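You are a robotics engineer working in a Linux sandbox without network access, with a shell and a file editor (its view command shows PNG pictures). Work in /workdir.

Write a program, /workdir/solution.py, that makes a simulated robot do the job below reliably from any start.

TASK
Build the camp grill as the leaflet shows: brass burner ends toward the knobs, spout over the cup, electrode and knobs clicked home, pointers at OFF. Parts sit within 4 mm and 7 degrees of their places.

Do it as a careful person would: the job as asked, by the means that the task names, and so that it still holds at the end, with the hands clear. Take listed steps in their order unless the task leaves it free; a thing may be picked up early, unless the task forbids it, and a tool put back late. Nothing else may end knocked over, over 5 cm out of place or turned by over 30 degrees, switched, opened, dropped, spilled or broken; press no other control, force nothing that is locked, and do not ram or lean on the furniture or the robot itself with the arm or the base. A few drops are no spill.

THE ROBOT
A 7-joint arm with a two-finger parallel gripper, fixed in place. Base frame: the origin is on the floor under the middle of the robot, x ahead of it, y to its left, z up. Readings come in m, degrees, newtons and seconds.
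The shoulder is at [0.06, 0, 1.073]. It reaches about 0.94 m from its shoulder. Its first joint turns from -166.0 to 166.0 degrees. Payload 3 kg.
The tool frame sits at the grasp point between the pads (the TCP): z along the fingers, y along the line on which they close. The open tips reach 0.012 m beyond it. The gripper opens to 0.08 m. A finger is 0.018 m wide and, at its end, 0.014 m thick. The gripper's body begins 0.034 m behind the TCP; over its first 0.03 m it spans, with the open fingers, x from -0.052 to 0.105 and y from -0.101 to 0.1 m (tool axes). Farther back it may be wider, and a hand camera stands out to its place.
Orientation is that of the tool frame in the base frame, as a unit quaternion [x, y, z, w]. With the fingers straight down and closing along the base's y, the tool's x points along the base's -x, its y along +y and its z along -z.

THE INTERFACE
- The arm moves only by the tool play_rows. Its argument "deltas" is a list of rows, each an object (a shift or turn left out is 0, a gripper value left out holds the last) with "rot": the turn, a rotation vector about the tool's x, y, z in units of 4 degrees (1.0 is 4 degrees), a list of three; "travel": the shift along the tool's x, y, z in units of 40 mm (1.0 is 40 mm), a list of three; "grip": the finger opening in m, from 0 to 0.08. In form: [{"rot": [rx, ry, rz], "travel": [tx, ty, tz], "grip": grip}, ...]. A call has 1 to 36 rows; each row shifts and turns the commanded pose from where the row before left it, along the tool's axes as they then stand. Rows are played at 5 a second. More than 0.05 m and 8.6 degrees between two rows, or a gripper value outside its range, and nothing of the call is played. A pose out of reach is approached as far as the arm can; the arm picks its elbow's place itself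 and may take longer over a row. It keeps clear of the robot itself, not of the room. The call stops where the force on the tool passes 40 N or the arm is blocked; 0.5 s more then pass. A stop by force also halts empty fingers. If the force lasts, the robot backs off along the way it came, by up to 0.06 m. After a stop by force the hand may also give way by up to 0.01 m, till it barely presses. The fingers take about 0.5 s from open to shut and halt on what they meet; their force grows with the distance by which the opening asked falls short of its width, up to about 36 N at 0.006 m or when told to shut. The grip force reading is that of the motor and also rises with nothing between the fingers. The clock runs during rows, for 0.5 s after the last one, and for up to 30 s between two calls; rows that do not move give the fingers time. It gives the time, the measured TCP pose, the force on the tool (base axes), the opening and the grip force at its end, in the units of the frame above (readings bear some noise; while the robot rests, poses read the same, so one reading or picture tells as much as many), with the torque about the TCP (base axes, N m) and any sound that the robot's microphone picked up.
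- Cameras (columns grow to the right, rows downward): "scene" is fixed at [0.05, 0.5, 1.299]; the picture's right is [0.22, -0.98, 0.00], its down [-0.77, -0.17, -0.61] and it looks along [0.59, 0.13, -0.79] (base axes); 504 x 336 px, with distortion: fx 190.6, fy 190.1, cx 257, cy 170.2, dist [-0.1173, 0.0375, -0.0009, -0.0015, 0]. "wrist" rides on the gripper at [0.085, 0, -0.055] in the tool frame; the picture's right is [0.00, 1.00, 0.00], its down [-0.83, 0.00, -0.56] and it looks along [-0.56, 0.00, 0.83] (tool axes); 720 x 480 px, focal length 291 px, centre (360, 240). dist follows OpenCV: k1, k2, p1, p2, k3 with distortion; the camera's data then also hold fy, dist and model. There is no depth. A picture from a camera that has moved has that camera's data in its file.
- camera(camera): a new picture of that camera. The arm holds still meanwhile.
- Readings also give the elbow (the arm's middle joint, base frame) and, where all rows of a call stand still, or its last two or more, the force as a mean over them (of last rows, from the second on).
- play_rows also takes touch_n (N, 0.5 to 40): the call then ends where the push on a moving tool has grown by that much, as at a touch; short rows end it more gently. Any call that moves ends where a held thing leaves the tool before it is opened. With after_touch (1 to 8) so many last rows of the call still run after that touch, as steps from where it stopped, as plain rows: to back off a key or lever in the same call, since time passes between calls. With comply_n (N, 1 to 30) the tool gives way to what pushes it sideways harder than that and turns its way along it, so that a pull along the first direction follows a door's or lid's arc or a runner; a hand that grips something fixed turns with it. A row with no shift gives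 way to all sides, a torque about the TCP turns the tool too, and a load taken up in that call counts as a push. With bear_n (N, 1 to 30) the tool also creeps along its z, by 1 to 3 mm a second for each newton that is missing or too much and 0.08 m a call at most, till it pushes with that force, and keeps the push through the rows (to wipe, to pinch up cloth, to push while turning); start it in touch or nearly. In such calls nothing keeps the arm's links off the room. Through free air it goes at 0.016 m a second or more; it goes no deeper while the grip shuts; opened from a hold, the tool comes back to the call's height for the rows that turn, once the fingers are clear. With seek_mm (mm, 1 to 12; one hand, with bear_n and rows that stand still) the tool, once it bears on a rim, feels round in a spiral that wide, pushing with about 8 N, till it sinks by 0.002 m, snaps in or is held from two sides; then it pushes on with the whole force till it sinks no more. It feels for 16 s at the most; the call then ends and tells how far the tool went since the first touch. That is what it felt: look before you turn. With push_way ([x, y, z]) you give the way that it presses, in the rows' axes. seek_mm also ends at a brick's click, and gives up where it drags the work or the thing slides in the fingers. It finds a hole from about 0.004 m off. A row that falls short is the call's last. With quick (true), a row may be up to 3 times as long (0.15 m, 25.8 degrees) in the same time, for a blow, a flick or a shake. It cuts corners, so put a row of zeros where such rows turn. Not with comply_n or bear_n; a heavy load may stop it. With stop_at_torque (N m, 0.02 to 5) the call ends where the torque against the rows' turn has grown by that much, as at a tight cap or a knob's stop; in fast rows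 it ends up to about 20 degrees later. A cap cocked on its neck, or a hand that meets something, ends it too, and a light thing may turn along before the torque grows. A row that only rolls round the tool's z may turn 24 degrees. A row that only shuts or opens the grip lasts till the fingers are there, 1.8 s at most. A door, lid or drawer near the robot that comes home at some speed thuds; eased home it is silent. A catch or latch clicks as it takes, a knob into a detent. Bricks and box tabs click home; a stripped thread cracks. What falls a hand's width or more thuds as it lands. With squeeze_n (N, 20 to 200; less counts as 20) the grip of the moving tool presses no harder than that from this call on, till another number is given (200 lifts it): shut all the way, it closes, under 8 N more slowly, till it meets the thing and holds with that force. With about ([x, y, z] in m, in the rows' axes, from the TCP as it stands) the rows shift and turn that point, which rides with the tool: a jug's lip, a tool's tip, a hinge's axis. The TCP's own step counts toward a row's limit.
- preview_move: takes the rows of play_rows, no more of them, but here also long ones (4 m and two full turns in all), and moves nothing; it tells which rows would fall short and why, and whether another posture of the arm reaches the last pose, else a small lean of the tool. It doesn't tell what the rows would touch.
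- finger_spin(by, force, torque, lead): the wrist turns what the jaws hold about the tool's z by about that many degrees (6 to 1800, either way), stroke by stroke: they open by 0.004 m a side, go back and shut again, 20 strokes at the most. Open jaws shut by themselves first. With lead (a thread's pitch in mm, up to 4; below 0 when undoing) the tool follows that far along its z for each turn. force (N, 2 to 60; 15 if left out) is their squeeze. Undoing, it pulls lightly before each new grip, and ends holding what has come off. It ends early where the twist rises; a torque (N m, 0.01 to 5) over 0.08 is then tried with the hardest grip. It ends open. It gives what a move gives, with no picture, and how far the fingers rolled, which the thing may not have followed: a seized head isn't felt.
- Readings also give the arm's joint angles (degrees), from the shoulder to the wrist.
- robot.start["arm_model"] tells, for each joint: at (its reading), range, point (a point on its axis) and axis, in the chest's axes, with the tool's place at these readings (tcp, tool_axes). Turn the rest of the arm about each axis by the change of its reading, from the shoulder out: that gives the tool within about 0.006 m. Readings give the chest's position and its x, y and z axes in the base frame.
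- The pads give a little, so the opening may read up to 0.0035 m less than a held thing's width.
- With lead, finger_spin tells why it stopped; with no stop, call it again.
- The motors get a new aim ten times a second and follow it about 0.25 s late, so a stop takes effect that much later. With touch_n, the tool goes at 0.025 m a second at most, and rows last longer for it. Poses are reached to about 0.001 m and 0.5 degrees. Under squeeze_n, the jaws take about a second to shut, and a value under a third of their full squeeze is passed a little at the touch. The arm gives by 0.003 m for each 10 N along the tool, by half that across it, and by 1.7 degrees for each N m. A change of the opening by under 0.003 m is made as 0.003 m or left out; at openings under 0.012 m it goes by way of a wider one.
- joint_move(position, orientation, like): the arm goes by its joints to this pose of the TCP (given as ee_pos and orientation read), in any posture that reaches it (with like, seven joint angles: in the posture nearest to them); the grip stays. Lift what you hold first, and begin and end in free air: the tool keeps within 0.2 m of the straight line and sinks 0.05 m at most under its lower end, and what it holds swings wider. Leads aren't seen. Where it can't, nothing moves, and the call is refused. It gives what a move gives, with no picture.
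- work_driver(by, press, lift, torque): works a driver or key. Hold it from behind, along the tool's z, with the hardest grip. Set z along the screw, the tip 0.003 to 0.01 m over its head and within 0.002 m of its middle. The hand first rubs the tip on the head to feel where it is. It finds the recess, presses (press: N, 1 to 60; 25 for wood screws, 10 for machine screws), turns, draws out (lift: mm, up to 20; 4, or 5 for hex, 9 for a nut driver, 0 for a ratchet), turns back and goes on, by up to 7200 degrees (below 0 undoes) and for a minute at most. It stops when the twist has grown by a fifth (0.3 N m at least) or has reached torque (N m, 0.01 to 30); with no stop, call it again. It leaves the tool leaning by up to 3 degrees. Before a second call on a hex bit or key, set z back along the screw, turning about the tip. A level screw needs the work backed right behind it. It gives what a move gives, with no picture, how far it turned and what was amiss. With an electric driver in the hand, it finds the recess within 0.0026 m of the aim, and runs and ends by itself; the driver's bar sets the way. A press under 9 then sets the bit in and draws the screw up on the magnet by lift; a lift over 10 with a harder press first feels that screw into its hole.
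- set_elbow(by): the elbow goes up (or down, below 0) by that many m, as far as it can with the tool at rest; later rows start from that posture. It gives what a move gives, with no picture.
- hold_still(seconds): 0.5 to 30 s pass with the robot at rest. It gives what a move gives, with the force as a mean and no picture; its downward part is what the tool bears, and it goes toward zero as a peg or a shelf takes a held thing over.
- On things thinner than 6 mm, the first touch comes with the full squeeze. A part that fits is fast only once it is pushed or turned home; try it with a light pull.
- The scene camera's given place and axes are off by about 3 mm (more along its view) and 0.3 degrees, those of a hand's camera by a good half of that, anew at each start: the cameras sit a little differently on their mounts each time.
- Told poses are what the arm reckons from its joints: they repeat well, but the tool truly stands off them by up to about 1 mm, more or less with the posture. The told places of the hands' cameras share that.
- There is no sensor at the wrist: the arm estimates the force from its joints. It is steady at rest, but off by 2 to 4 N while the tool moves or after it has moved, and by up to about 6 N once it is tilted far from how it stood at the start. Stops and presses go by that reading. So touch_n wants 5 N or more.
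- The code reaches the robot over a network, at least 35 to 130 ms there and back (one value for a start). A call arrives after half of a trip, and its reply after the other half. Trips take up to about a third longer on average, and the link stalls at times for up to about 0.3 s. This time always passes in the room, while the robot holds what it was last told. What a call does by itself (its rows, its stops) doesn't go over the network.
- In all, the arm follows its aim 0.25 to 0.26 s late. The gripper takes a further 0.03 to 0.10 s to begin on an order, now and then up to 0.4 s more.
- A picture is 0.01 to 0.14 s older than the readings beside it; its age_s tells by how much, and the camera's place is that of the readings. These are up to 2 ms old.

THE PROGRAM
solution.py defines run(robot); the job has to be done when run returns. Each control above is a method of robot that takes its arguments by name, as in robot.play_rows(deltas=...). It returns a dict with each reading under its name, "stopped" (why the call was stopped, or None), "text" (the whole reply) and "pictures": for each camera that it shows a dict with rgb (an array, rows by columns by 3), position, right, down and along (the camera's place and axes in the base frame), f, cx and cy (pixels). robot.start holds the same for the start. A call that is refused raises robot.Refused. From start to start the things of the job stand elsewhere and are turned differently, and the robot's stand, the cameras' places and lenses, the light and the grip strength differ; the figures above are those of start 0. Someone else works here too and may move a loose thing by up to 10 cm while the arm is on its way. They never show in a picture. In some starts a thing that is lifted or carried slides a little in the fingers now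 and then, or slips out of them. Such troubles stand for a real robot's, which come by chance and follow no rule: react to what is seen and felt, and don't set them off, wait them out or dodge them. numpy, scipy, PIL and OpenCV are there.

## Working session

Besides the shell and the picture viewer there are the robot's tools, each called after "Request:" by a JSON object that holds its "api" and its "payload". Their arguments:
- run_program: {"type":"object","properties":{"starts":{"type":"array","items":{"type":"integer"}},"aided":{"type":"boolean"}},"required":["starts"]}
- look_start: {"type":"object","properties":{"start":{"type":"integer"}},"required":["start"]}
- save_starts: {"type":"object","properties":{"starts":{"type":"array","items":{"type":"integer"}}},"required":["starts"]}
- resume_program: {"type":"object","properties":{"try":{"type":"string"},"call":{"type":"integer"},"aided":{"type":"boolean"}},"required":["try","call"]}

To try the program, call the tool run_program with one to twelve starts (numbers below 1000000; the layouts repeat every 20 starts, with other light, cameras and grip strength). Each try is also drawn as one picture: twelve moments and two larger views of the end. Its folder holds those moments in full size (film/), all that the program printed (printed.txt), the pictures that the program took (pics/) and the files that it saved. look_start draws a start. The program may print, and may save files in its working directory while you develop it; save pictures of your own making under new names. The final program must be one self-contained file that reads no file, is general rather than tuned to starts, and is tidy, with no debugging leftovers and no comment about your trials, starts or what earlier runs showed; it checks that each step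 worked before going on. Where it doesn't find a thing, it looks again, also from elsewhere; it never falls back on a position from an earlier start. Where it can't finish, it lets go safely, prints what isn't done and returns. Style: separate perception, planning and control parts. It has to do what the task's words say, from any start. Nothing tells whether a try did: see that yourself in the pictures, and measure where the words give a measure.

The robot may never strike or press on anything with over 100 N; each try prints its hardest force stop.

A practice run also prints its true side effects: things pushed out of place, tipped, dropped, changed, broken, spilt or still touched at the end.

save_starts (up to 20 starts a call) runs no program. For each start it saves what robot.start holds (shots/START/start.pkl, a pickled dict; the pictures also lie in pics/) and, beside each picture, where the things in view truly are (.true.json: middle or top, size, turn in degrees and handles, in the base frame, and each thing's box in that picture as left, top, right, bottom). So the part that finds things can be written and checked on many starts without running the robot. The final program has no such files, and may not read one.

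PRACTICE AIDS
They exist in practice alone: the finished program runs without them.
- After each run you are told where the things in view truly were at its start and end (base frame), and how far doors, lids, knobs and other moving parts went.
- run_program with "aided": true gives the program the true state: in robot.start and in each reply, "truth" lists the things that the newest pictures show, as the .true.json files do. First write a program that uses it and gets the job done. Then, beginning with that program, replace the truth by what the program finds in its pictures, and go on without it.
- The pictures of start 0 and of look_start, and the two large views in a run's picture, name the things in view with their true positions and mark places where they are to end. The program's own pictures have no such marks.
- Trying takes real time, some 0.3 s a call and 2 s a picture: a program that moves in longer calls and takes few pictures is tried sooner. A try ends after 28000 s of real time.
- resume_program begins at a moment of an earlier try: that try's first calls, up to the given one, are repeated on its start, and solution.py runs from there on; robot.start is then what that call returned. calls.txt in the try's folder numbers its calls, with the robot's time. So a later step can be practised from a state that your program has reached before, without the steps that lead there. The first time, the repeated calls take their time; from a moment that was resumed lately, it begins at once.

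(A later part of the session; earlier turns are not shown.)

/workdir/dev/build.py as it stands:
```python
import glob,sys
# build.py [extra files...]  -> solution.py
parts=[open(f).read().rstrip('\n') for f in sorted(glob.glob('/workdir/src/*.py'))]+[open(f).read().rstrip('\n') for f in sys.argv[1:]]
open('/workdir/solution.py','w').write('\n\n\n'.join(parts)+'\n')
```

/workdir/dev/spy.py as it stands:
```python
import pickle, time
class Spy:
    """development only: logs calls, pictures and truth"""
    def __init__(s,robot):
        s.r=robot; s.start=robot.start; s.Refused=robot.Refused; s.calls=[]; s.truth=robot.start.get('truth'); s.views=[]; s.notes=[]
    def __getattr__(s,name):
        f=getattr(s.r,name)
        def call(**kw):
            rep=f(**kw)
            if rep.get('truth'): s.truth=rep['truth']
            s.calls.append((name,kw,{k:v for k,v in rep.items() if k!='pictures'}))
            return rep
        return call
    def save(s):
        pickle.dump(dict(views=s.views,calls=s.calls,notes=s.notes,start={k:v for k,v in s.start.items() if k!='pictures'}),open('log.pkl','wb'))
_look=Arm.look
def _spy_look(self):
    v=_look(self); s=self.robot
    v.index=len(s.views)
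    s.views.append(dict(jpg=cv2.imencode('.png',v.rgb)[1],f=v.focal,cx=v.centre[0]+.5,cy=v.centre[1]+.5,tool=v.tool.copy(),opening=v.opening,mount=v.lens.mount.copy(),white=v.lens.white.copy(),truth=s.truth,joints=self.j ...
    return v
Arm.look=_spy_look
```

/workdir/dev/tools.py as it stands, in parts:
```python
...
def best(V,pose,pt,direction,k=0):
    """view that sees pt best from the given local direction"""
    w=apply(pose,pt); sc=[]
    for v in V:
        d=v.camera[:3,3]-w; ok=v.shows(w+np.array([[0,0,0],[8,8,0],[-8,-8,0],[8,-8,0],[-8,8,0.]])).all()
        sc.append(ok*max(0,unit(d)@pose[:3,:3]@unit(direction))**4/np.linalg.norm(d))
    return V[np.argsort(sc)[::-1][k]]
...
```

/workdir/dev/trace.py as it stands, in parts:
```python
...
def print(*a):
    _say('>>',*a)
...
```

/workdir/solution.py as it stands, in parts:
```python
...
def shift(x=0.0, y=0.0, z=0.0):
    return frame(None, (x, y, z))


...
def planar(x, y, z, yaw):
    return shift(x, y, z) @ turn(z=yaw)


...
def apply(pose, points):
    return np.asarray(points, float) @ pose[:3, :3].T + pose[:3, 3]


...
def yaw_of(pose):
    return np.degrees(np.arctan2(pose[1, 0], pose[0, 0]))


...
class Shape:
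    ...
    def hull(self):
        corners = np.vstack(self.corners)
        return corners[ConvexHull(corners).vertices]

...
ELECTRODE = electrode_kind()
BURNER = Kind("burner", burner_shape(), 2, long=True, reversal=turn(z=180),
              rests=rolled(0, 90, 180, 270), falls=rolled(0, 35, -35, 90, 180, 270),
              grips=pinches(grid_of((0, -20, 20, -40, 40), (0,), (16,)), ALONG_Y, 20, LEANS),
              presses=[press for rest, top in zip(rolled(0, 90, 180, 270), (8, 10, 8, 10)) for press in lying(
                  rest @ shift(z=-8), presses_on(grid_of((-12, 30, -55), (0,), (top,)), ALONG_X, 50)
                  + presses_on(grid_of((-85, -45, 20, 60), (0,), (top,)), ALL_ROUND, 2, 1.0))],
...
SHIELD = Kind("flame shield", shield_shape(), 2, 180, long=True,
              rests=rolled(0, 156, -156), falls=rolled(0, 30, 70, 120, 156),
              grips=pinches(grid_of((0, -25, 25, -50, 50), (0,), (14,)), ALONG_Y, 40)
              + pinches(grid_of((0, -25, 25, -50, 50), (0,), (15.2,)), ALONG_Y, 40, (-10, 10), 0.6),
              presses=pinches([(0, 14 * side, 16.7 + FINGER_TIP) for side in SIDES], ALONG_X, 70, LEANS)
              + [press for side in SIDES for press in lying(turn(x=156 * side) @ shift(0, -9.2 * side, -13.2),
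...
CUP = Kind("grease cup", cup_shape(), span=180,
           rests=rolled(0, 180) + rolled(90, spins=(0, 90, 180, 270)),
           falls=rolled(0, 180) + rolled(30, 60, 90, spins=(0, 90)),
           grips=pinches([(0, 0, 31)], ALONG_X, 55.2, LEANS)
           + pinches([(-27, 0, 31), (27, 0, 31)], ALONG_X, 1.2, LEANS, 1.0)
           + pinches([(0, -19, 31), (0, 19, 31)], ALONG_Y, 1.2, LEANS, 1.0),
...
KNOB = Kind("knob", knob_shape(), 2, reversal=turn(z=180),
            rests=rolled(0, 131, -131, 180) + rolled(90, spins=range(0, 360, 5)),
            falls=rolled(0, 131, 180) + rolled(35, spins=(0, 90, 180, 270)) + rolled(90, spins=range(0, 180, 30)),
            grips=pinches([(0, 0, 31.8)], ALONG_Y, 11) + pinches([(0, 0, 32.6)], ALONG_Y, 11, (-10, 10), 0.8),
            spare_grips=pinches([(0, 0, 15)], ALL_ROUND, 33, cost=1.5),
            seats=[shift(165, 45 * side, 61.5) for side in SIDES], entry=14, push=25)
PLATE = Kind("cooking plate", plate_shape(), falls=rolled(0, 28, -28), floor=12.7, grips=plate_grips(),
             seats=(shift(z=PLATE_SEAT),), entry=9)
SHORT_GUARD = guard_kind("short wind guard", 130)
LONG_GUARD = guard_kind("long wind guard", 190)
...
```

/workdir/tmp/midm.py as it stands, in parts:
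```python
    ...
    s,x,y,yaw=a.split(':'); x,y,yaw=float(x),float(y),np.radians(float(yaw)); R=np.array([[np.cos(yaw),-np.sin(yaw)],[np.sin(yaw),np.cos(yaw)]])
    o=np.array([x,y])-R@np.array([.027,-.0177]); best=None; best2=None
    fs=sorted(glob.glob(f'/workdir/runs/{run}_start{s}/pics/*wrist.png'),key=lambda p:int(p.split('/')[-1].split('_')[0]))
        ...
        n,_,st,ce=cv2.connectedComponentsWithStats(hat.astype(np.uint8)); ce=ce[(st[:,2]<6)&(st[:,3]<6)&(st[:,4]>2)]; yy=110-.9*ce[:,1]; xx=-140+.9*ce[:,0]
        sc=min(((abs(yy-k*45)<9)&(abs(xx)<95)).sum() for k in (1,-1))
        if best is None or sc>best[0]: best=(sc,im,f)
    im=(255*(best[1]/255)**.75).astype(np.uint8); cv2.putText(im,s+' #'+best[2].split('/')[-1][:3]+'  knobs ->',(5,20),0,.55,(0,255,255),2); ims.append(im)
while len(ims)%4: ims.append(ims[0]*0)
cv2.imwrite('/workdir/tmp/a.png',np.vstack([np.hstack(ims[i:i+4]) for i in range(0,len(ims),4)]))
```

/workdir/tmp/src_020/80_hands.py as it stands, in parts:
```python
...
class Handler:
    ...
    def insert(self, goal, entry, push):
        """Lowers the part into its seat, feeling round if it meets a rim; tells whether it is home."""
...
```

View /workdir/tmp/a.png

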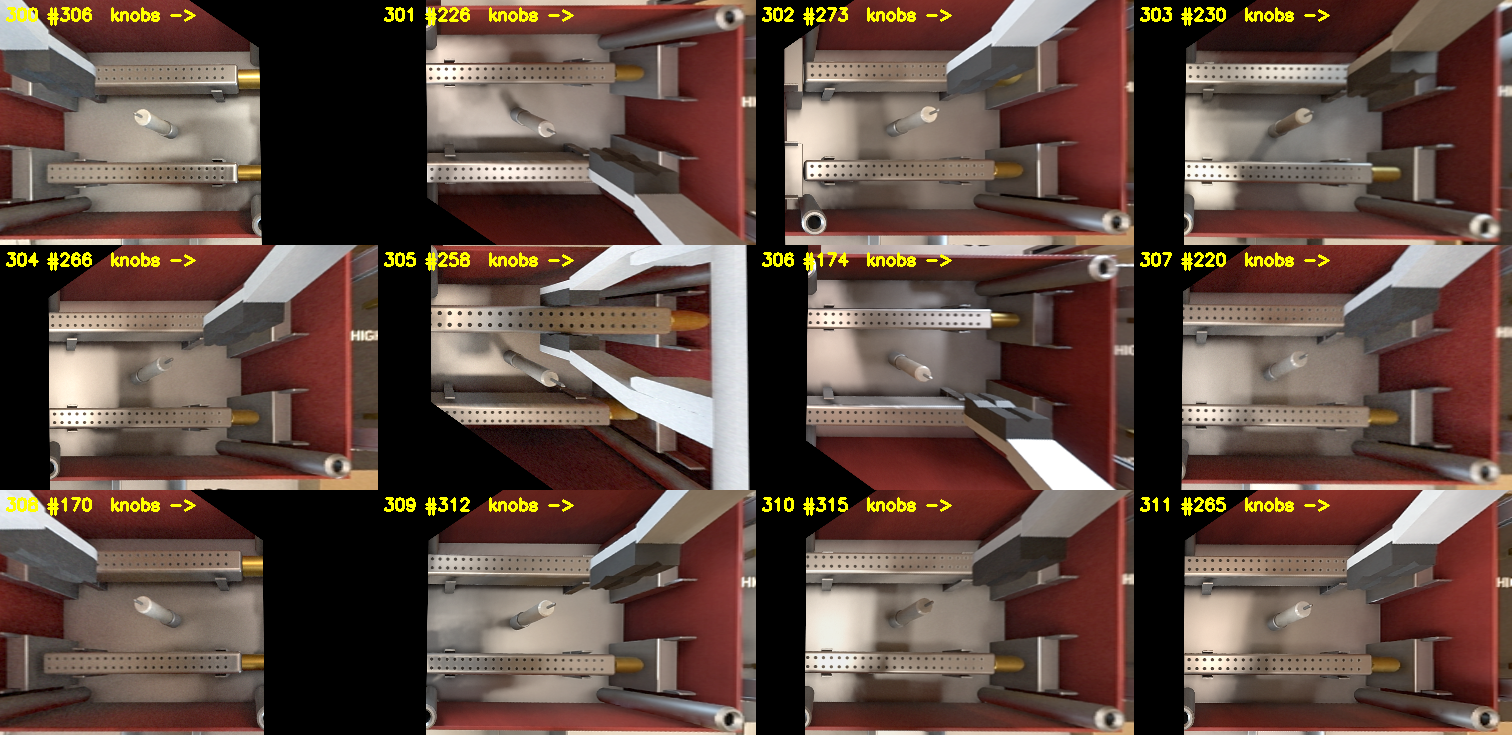

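```bash
cd /workdir; python3 - <<'E'
s=open('tmp/midm.py').read()
s=s.replace("sc=min(((abs(yy-k*45)<9)&(abs(xx)<95)).sum() for k in (1,-1))","cn=[((abs(yy-k*45)<9)&(abs(xx)<95)).sum() for k in (1,-1)]; sc=(max(cn)-3*min(cn)); rec.append((f,im,min(cn),sc))")
s=s.replace("best2=None","rec=[]")
s=s.replace("    im=(255*(best[1]/255)","    k=int(np.argmax([r[2] for r in rec])); r=max(rec[:k],key=lambda r:r[3]); best=(0,r[1],r[0])\n    def lanes(im): g=im.astype(float).mean(2); return (g>0)[60:185,60:250].mean()*(g[114:130,100:135].mean()>60)*min((g[abs(110-.9*np.arange(245)-q*45)<12][:,70:230]<115).mean() for q in (1,-1))\n    r=max(rec[k+1:k+9],key=lambda r:lanes(r[1])); i2=(255*(r[1]/255)**.75).astype(np.uint8); cv2.putText(i2,s+' #'+r[0].split('/')[-1][:3],(5,20),0,.55,(0,255,255),2); ims2.append(i2)\n    im=(255*(best[1]/255)")
s=s.replace("while len(ims)%4","ims=[cv2.resize(i,None,fx=.7,fy=.7,interpolation=cv2.INTER_AREA) for i in ims+ims2]\nwhile len(ims)%6").replace("ims[i:i+4]","ims[i:i+6]").replace("len(ims),4)","len(ims),6)")
open('tmp/midm2.py','w').write(s)
E
python3 tmp/midm2.py 056 300:.476:.41:-140 301:.445:.368:-47 302:.364:.297:-43 303:.456:.449:139 304:.402:.337:-45 305:.421:.35:-45 306:.506:.351:134 307:.556:.34:-46 308:.402:.265:-140 309:.391:.31:47 310:.475:.339:-48 311:.404:.276:-45
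cat > tmp/meas.py <<'E'
import sys; sys.path.insert(0,'/workdir')
from solution import *
K=dict(L=LONG_GUARD,S=SHORT_GUARD,C=CUP,P=PLATE,K=KNOB,H=SHIELD,B=BURNER,E=ELECTRODE)
for line in open(sys.argv[1]):
    w=line.split(); x,y,yaw=map(float,w[1].split(',')); F=planar(x,y,740,yaw)@shift(-27,17.7); out=[]
    for e in w[2:]:
        k=K[e[0]]; *p,a=map(float,e[1:].split(','))
        d,s=min(((np.linalg.norm(apply(F@s,(k.shape.hull.min(0)+k.shape.hull.max(0))/2)-p),s) for s in k.seats),key=lambda t:t[0])
        out.append((d,abs((a-yaw_of(F@s)+k.span/2)%k.span-k.span/2),e[0]))
    print(w[0],len(out),'worst %.1f mm (%s)'%max(out)[::2],'%.0f deg'%max(o[1] for o in out))
E
cat > tmp/e056.txt <<'E'
300 476,410,-140 L571,339,834,-140 S606,497,834,-50 S411,332,834,-50 C431,505,787,-140 P502,420,829,-140 K412,273,816,-140 K353,341,816,-140
301 445,368,-47 L511,468,834,-47 S527,307,834,43 S352,493,834,43 C353,320,787,-47 P434,396,829,-47 K585,311,816,-47 K520,249,816,-47
302 364,297,-43 L423,399,834,-43 S450,241,834,-133 S263,415,834,47 C275,242,787,-43 P351,322,829,-43 K508,249,816,-43 K446,183,816,-43
303 456,449,139 S560,334,834,49 S368,503,834,48 C542,507,787,-41 P470,424,829,139 K370,561,816,138 K311,494,816,139
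304 402,337,-45 L465,438,834,-44 S487,279,834,45 S305,459,834,45 C313,285,787,-44 P389,363,829,-45 K481,221,816,-45 K545,285,816,-45
305 421,350,-45 H382,351,801,-45 L484,451,834,-45 S505,291,834,45 S324,472,834,45 C331,299,787,-46 P409,376,829,-45 K499,233,816,-46 K563,297,816,-45
306 506,351,134 L440,252,834,-47 S599,227,834,44 S423,412,834,43 C596,401,787,-46 P517,324,829,133 K430,470,816,134 K365,408,816,133
307 556,340,-46 H517,342,801,-46 L622,439,834,-46 S639,278,835,44 S462,464,834,43 C465,290,787,-47 P544,367,829,-46 K697,284,816,-46 K631,222,816,-46
308 402,265,-140 L497,194,834,-140 S532,351,834,-50 S336,187,834,-50 C357,360,787,-140 P429,274,829,-140 K337,128,816,-140 K279,197,816,-140
309 391,310,47 L289,370,834,47 S271,210,834,-43 S447,395,834,-43 C446,222,787,-134 P365,296,829,47 K440,453,816,47 K505,391,816,47
310 475,339,-48 H436,342,801,-48 L543,437,834,-48 S556,276,834,42 S384,467,835,42 C382,292,787,-48 P464,366,829,-48 K547,218,816,-48 K614,278,816,-48
311 404,276,-45 L468,376,834,-45 S489,217,834,-135 S308,398,834,45 C315,225,787,-45 P392,302,829,-45 K546,222,816,-45 K482,159,816,-45
E
python3 tmp/meas.py tmp/e056.txt
```

```text
300 7 worst 1.5 mm (K) 0 deg
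301 7 worst 1.9 mm (P) 0 deg
302 7 worst 0.9 mm (L) 0 deg
303 6 worst 1.9 mm (K) 1 deg
304 7 worst 1.7 mm (K) 1 deg
305 8 worst 1.4 mm (H) 1 deg
306 7 worst 1.8 mm (S) 1 deg
307 8 worst 2.1 mm (S) 1 deg
308 7 worst 1.5 mm (C) 0 deg
309 7 worst 1.9 mm (S) 1 deg
310 8 worst 1.6 mm (S) 0 deg
311 7 worst 1.6 mm (L) 0 deg
```

View /workdir/tmp/a.png

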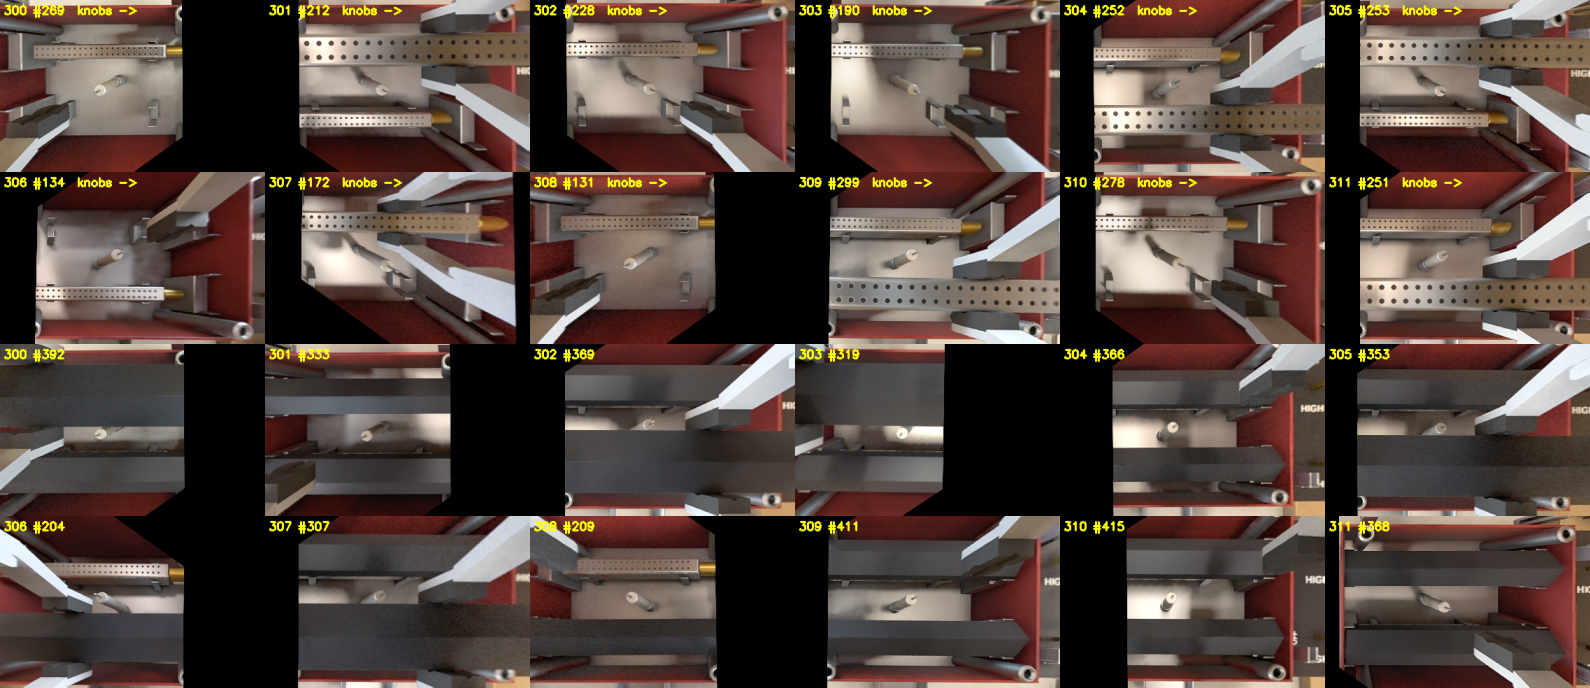

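```bash
cd /workdir; python3 dev/build.py dev/spy.py dev/trace.py
```

```text
(no output)
```

Request:
{"api": "run_program", "payload": {"starts": [308,307,310,238], "aided": true}}

```text
start 308: the program ran to its end; ended at 2130 s after 1042 calls; force stops 0; side effects: none; picture: runs/057_start308/film.png
truly, at the start (base frame, m): camp grill firebox middle [0.401, 0.265, 0.781], turned -140.0 degrees; burner tube middle [0.55, -0.044, 0.752], turned -45.0 degrees; flame shield middle [0.629, 0.035, 0.753], turned -45.0 degrees; burner tube middle [0.586, -0.008, 0.752], turned -45.0 degrees; flame shield middle [0.679, 0.085, 0.753], turned -45.0 degrees; long wind guard middle [0.288, 0.606, 0.778], turned -45.0 degrees; short wind guard middle [0.73, 0.164, 0.778], turned -45.0 degrees; short wind guard middle [0.732, 0.11, 0.778], turned -45.0 degrees; small grease cup middle [0.153, 0.349, 0.762], turned -45.0 degrees; small cooking plate middle [0.195, 0.513, 0.759], turned -45.0 degrees; camp grill knob middle [0.021, 0.481, 0.758], turned -45.0 degrees; camp grill knob middle [0.082, 0.438, 0.758], turned 137.0 degrees; white spark electrode middle [0.105, 0.397, 0.768], turned -45.0 degrees; camp grill plate tray middle [0.187, 0.506, 0.751], turned -45.0 degrees
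truly, at the end (base frame, m): camp grill firebox middle [0.401, 0.265, 0.781], turned -140.0 degrees; flame shield middle [0.403, 0.303, 0.801], turned 41.0 degrees; flame shield middle [0.464, 0.235, 0.801], turned 40.0 degrees; long wind guard middle [0.497, 0.193, 0.835], turned -140.0 degrees; short wind guard middle [0.531, 0.352, 0.834], turned -49.0 degrees; short wind guard middle [0.732, 0.109, 0.778], turned -45.0 degrees; small grease cup middle [0.356, 0.361, 0.789], turned -140.0 degrees; small cooking plate middle [0.423, 0.259, 0.829], turned -140.0 degrees; camp grill knob middle [0.337, 0.128, 0.816], turned -139.0 degrees; camp grill knob middle [0.279, 0.196, 0.816], turned -139.0 degrees; camp grill plate tray middle [0.188, 0.506, 0.751], turned -45.0 degrees
firebox amiss | firebox amiss | no electrode was found | no electrode was found | electrode amiss | arm found no way | not done: electrode, flame shield, grease cup, knob, cooking plate, long , short

start 307: the program ran to its end; ended at 938 s after 583 calls; force stops 0; side effects: none; picture: runs/057_start307/film.png
truly, at the start (base frame, m): camp grill firebox middle [0.556, 0.34, 0.781], turned -46.0 degrees; burner tube middle [0.692, 0.027, 0.752], turned -45.0 degrees; flame shield middle [0.771, 0.106, 0.753], turned -45.0 degrees; burner tube middle [0.728, 0.063, 0.752], turned -45.0 degrees; flame shield middle [0.82, 0.156, 0.753], turned -45.0 degrees; long wind guard middle [0.429, 0.677, 0.778], turned -45.0 degrees; short wind guard middle [0.871, 0.235, 0.778], turned -45.0 degrees; short wind guard middle [0.873, 0.18, 0.778], turned -45.0 degrees; small grease cup middle [0.295, 0.419, 0.762], turned -45.0 degrees; small cooking plate middle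 [0.337, 0.584, 0.759], turned -45.0 degrees; camp grill knob middle [0.168, 0.559, 0.758], turned 82.0 degrees; camp grill knob middle [0.211, 0.518, 0.758], turned 48.0 degrees
truly, at the end (base frame, m): camp grill firebox middle [0.556, 0.34, 0.781], turned -46.0 degrees; flame shield middle [0.517, 0.342, 0.801], turned -46.0 degrees; long wind guard middle [0.62, 0.44, 0.834], turned -46.0 degrees; short wind guard middle [0.638, 0.279, 0.834], turned 44.0 degrees; short wind guard middle [0.462, 0.464, 0.834], turned 44.0 degrees; small grease cup middle [0.464, 0.291, 0.787], turned -47.0 degrees; small cooking plate middle [0.544, 0.366, 0.829], turned -46.0 degrees; camp grill knob middle [0.696, 0.284, 0.816], turned -47.0 degrees; camp grill knob middle [0.631, 0.222, 0.816], turned -47.0 degrees; camp grill leaflet middle [0.789, 0.564, 0.873], turned -38.0 degrees; burner tray middle [0.785, 0.12, 0.751], turned -45.0 degrees; camp grill plate tray middle [0.328, 0.575, 0.751], turned -45.0 degrees
electrode down | grill is built

start 310: the program ran to its end; ended at 2188 s after 981 calls; force stops 0; side effects: none; picture: runs/057_start310/film.png
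truly, at the start (base frame, m): camp grill firebox middle [0.475, 0.339, 0.781], turned -48.0 degrees; burner tube middle [0.621, 0.027, 0.752], turned -45.0 degrees; flame shield middle [0.7, 0.106, 0.753], turned -45.0 degrees; burner tube middle [0.657, 0.063, 0.752], turned -45.0 degrees; flame shield middle [0.75, 0.156, 0.753], turned -45.0 degrees; long wind guard middle [0.359, 0.677, 0.778], turned -45.0 degrees; short wind guard middle [0.8, 0.235, 0.778], turned -45.0 degrees; short wind guard middle [0.803, 0.18, 0.778], turned -45.0 degrees; small grease cup middle [0.224, 0.419, 0.762], turned -45.0 degrees; small cooking plate middle [0.266, 0.584, 0.759], turned -45.0 degrees; camp grill knob middle [0.087, 0.568, 0.758], turned 81.0 degrees; camp grill knob middle [0.137, 0.506, 0.758], turned -45.0 degrees; camp grill plate tray middle [0.258, 0.576, 0.751], turned -45.0 degrees
truly, at the end (base frame, m): camp grill firebox middle [0.475, 0.339, 0.781], turned -48.0 degrees; flame shield middle [0.436, 0.341, 0.801], turned -48.0 degrees; long wind guard middle [0.334, 0.7, 0.778], turned -46.0 degrees; short wind guard middle [0.8, 0.234, 0.778], turned -45.0 degrees; short wind guard middle [0.802, 0.18, 0.778], turned -45.0 degrees; small grease cup middle [0.382, 0.292, 0.787], turned -48.0 degrees; small cooking plate middle [0.464, 0.366, 0.829], turned -48.0 degrees; camp grill knob middle [0.547, 0.218, 0.816], turned -48.0 degrees; camp grill knob middle [0.614, 0.278, 0.816], turned -48.0 degrees; camp grill leaflet middle [0.688, 0.578, 0.873], turned -51.0 degrees; camp grill plate tray middle [0.258, 0.575, 0.751], turned -45.0 degrees
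knob down | electrode down | electrode down | firebox amiss | no long  was found | long  NOGRIP | long  NOGRIP | long  amiss | long  NOGRIP | not done: long , short

start 238: the program ran to its end; ended at 840 s after 534 calls; force stops 0; side effects: none; picture: runs/057_start238/film.png
truly, at the start (base frame, m): camp grill firebox middle [0.453, 0.272, 0.781], turned -142.0 degrees; burner tube middle [0.585, -0.008, 0.752], turned -45.0 degrees; flame shield middle [0.665, 0.071, 0.753], turned -45.0 degrees; burner tube middle [0.622, 0.028, 0.752], turned -45.0 degrees; flame shield middle [0.714, 0.12, 0.753], turned -45.0 degrees; long wind guard middle [0.323, 0.641, 0.778], turned -45.0 degrees; short wind guard middle [0.765, 0.199, 0.778], turned -45.0 degrees; short wind guard middle [0.767, 0.145, 0.778], turned -45.0 degrees; small grease cup middle [0.189, 0.384, 0.762], turned -45.0 degrees; small cooking plate middle [0.231, 0.549, 0.759], turned -45.0 degrees; camp grill knob middle [0.057, 0.516, 0.758], turned -45.0 degrees; camp grill knob middle [0.102, 0.471, 0.758], turned -45.0 degrees; white spark electrode middle [0.141, 0.432, 0.768], turned -45.0 degrees; burner tray middle [0.679, 0.085, 0.751], turned -45.0 degrees
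truly, at the end (base frame, m): camp grill firebox middle [0.453, 0.272, 0.781], turned -142.0 degrees; long wind guard middle [0.545, 0.197, 0.834], turned -142.0 degrees; short wind guard middle [0.586, 0.353, 0.834], turned -52.0 degrees; short wind guard middle [0.384, 0.196, 0.834], turned -52.0 degrees; small grease cup middle [0.412, 0.368, 0.787], turned -142.0 degrees; small cooking plate middle [0.48, 0.281, 0.829], turned -142.0 degrees; camp grill knob middle [0.383, 0.137, 0.816], turned -142.0 degrees; camp grill knob middle [0.327, 0.208, 0.816], turned -142.0 degrees; burner tray middle [0.678, 0.084, 0.751], turned -45.0 degrees; camp grill leaflet middle [0.713, 0.521, 0.873], turned -55.0 degrees; camp grill plate tray middle [0.222, 0.541, 0.751], turned -45.0 degrees
grill is built
```

```bash
cd /workdir; cp tmp/final_056.py solution.py; md5sum solution.py; for s in 308 310; do echo "=== $s"; n=$(grep -n "firebox is not where" runs/057_start$s/trace.txt | head -1 | cut -d: -f1); sed -n "$((n-12)),$((n+34))p" runs/057_start$s/trace.txt | grep -v "\] q \[" | cut -c1-190; tail -1 runs/057_start$s/trace.txt; done
```

```text
6ecfc72960d51ebf4fa78c613f417363  solution.py
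=== 308
[523|v92] hold 0.74 [-0.1 -0.  -0.1 -0.1 -9.7 -0. ] o2.2 F [1.2 1.1 0. ]
[523|v92] refit firebox 0.44 [-0.2 -0.   0.   0.  -0.  -0. ] z740.6
[527|v92] sink 32 err [ 0.4 -0.6 31.8] [-0.2 -0.  -0.1] F [1.  0.8 0.3] None
[529|v93] hold 0.76 [-0.1 -0.1 -0.   0.  -0.   0. ] o2.2 F [1.3 0.4 0.2]
[529|v93] refit firebox 0.26 [0. 0. 0. 0. 0. 0.] z740.6
[530|v93] guide [ 2.9  0.9  9.1  0.4  0.5 -0.3] F [ 2.1  1.  -2.4] stopped in row 25: the force o
[531|v93] sink -5 err [ 1.9 -1.9 16.9] [ 0.2  0.1 -0.2] F [ 3.4 -0.6  0.7] stopped in row 2: the force on
[531|v93] lower False short 16.9 clicks 3
[536|v94] hold 0.71 [ 0.   0.   0.  -0.1 -5.1 -0. ] o2.2 F [ 1.8  0.7 -0.2]
[536|v94] refit firebox 0.34 [0. 0. 0. 0. 0. 0.] z740.6
[539|v95] hold 0.86 [ 0.4  0.  -0.4 -0.2  0.1 -0.1] o2.2 F [ 2.6  0.5 -0.1]
[539|v95] moved firebox False [426.3 269.4 740.6]
[539|v95] >> the firebox is not where it should be
[539|v95] RECOVER the firebox is not where it should be short wind guard [ 328.7  186.5 1005.4] None
[542|v95] sink -8 err [ 1.   0.1 16.7] [-0.   0.2 -0.3] F [1.7 1.1 2.4] stopped in row 7: the force on
[558|v98] refit firebox 0.37 [0. 0. 0. 0. 0. 0.] z740.6
[558|v98] moved firebox False [426.3 269.4 740.6]
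[558|v98] refit leaflet 0.67 [-1.2  2.9  0.2 -0.   0.   1.1] z740.1
[558|v98] refit plate tray 0.73 [ 0.2  0.7  0.2  0.  -0.   0.1] z740.3
[558|v98] refit burner tray 0.58 [0.4 0.2 0.1 0.  0.  0. ] z740.1
[558|v98] refit grease cup 0.66 [ 3.8 -5.3 -0.1  0.   0.   0.5] z769.6
[566|v100] refit firebox 0.29 [0. 0. 0. 0. 0. 0.] z740.6
[566|v100] refit grease cup 0.72 [ 3.6 -4.6 -0.5 -0.   0.   0.7] z769.3
[566|v100] refit knob 0.53 [-6.7  7.1 -0.4  0.   0.   0.1] z801.4
[574|v102] refit firebox 0.36 [0. 0. 0. 0. 0. 0.] z740.6
[574|v102] refit knob 0.46 [-7.5  8.2 -0.   0.  -0.   0.7] z801.7
[574|v102] refit knob 0.50 [-5.4  6.9 -0.9  0.  -0.   0.4] z801.7
[582|v104] refit firebox 0.33 [0. 0. 0. 0. 0. 0.] z740.6
[582|v104] refit knob 0.52 [-4.3  6.8 -0.2  0.   0.  -1.2] z802.4
[582|v104] refit cooking plate 0.41 [ 0.4  1.4  0.  -0.   0.1  0.2] z815.8
[582|v104] refit long wind guard 0.69 [-5.2  6.2  0.1  0.  -0.   0.1] z800.6
[590|v106] refit firebox 0.40 [ 0.   1.   0.7 -0.   0.  -0.4] z741.3
[590|v106] refit long wind guard 0.66 [-6.   5.2 -0.  -0.  -0.   0.5] z801.1
[590|v106] refit short wind guard 0.66 [-1.2  7.7 -1.3 -0.2  0.8  2.3] z800.3
[598|v108] refit firebox 0.42 [ 1.  -0.2  0.2  0.   0.   0. ] z741.5
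[598|v108] refit short wind guard 0.62 [-1.3  7.4 -1.1 -0.  -0.   0.9] z800.8
[598|v108] stray short wind guard [('0.68', array([727.6, 106.8, 783.6]), '133 3'), ('0.36', array([723.2, 177.2, 772.7]), '-18 84')] TRUE [([0.496, 0.194, 0.834], -140.0, 0), ([0.531, 0.352
[598|v108] refit short wind guard 0.58 [ -3.7  -5.3 -12.   -3.1  -1.5 177.6] z749.7
[598|v108] plan grease cup ('1.4 o69.2 w55.2', array([ 0.,  0., 31.]), 'h130', 'p10', None, ('firebox', 0, 0))
[602|v109] refit grease cup 0.81 [ 0.5 -0.1 -0.1  0.  -0.   0.4] z769.2
[602|v109] plan grease cup ('1.4 o69.2 w55.2', array([ 0.,  0., 31.]), 'h130', 'p10', None, ('firebox', 0, 0))
[606|v110] refit grease cup 0.80 [-0.1  0.2  0.1  0.   0.  -0.2] z769.3
[606|v110] plan grease cup ('1.4 o69.2 w55.2', array([ 0.,  0., 31.]), 'h130', 'p10', None, ('firebox', 0, 0))
[609|v110] sink 6 err [ 0.5 -0.3  5.4] [-0.  -0.2  0.3] F [ 1.5 -0.1 -0.3] None
[611|v110] sink 0 err [ 0.  -0.3  0.2] [ 0.  -0.2 -0.1] F [ 3.1  0.7 -0.1] None
[613|v110] closed o55.6 F [ 2.   0.1 -2. ]
[616|v111] hold 0.53 [ 0.4 -0.1 -0.6 -0.  -0.1  0. ] o55.6 F [ 1.1 -2.  -5.1]
[1042|v198] cpu 2310
=== 310
[563|v99] hold 0.61 [ 2.6  0.1 -1.1  0.1 11.7 -0.4] o2.3 F [ 0.8 -1.8 -0.1]
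[563|v99] refit firebox 0.41 [ 2.9 13.5  0.2 -0.   0.  -4.1] z740.3
[568|v99] sink 32 err [ 0.1 -0.3 32.3] [-0.  -0.2 -0.1] F [0.  1.8 1.2] None
[570|v100] hold 0.63 [-1.2 -0.  -2.6  0.1  0.7 -0. ] o2.3 F [-0.1  1.9  0.9]
[570|v100] refit firebox 0.17 [0. 0. 0. 0. 0. 0.] z740.3
[571|v100] guide [ 0.7  0.5 -0.1  0.3 -0.1  0.2] F [0.7 0.8 1.2] None
[573|v100] sink -5 err [ 0.7 -0.1 -4.6] [0.5 0.2 0.4] F [-0.8 -0.6  0.5] None
[573|v100] lower False short -4.6 clicks 3
[578|v101] hold 0.73 [ 0.1  0.   0.2  0.   0.2 -0. ] o2.3 F [ 1.2 -0.4 -0.2]
[578|v101] refit firebox 0.29 [0. 0. 0. 0. 0. 0.] z740.3
[581|v102] hold 0.80 [ 0.  0.  0. -0. -0. -0.] o2.3 F [-0.1  1.6 -0.3]
[581|v102] moved firebox False [483.2 379.9 740.3]
[581|v102] >> the firebox is not where it should be
[581|v102] RECOVER the firebox is not where it should be long wind guard [560.1 442.1 978.3] None
[585|v102] sink -8 err [-2.4  0.6 41. ] [-0.1 -0.  -0.3] F [1.8 0.8 0.9] stopped in row 3: the force on
[602|v105] refit firebox 0.24 [0. 0. 0. 0. 0. 0.] z740.3
[602|v105] moved firebox True [467.9 372.4 740.1]
[602|v105] refit leaflet 0.74 [-0.  -0.1  0.  -0.   0.  -0. ] z740.1
[602|v105] refit plate tray 0.41 [ 0.3 -1.  -0.  -0.   0.  -0. ] z740.1
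[602|v105] refit burner tray 0.71 [-0.2 -0.1 -0.  -0.  -0.  -0. ] z740.0
[602|v105] refit short wind guard 0.92 [-0.1 -1.3 -0.1  0.  -0.  -1.1] z743.9
[602|v105] refit short wind guard 0.66 [-0.6 -0.4 -0.1 -0.  -0.  -0.3] z744.3
[602|v105] refit grease cup 0.86 [-3.1 -0.  -0.1 -0.  -0.   0.3] z769.3
[602|v105] refit knob 0.57 [ 1.5  1.1 -0.3 -0.   0.   0.3] z803.2
[602|v105] refit knob 0.59 [ 1.7  1.  -0.6 -0.   0.   0.6] z802.7
[602|v105] refit cooking plate 0.53 [ 3.4  0.4  2.  -2.8  0.4  0.3] z817.7
[611|v107] refit firebox 0.52 [ 1.7 -0.4  0.2  0.   0.2  0.2] z740.3
[611|v107] refit cooking plate 0.60 [ 1.  -0.   0.  -0.   0.1  0.1] z816.0
[611|v107] plan cooking plate ('0.2 o18.0 w4.0', array([ 0., 86., 26.]), 'h129', 'p0', None, ('firebox', 0, 0))
[615|v108] refit cooking plate 0.64 [ 3.7  0.6  2.1 -2.9  0.1  0.1] z818.2
[615|v108] plan cooking plate ('0.4 o18.0 w4.0', array([ 0., 86., 26.]), 'h129', 'p3', None, ('firebox', 0, 0))
[619|v109] refit cooking plate 0.74 [-0.1  0.   0.   0.   0.   0. ] z818.2
[619|v109] plan cooking plate ('0.4 o18.0 w4.0', array([ 0., 86., 26.]), 'h129', 'p3', None, ('firebox', 0, 0))
[622|v109] sink 6 err [-0.5  0.2  5.1] [-0.2  0.  -0.1] F [1.1 0.2 2.2] None
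[623|v109] sink -4 err [ 0.3 -0.2 -1.6] [ 0.3  0.2 -0.2] F [-0.2 -0.6  5.3] None
[626|v109] closed o4.0 F [0.9 0.5 1.7]
[627|v109] swing 1 -40.0 [  0.2 -17.3  61.3  39.9   0.3  -0.3] o4.2 F [ 0.7  2.  -5.6] None
[630|v110] hold 0.74 [0. 0. 0. 0. 0. 0.] o4.0 F [-0.9  0.  -5.7]
[634|v111] hold 0.74 [0. 0. 0. 0. 0. 0.] o4.0 F [-0.5  1.1 -6. ]
[636|v111] sink 19 err [-0.2 -0.2 18.3] [-0.   0.  -0.1] F [-0.5  0.4 -4.3] None
[637|v111] swing 0 -40.0 [-0.3  0.2  2.   0.3  0.2 -0.2] o4.0 F [ 1.3  1.3 -1.2] None
[638|v111] sink -4 err [0.1 0.3 0.8] [-0.2 -0.4  0.1] F [ 1.9  1.  -1.8] stopped in row 5: the force on
[643|v112] refit cooking plate 0.78 [-0.4 -0.1  0.4 -0.   0.   0.2] z814.0
[656|v115] refit firebox 0.78 [ 0.3  0.4 -0.5 -0.   0.  -0. ] z739.8
[656|v115] refit leaflet 0.71 [-0.  -0.2  0.  -0.   0.  -0. ] z740.1
[656|v115] refit plate tray 0.38 [0. 0. 0. 0. 0. 0.] z740.1
[981|v181] cpu 1403
```

```bash
cd /workdir && md5sum solution.py tmp/final_056.py && wc -l solution.py && python3 -c "import ast;ast.parse(open('solution.py').read());print('parses')" && grep -nE "open\(|pickle|truth|np\.load|imread|imwrite|\.save\(" solution.py | head -20
```

```text
6ecfc72960d51ebf4fa78c613f417363  solution.py
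6ecfc72960d51ebf4fa78c613f417363  tmp/final_056.py
2706 solution.py
parses
```

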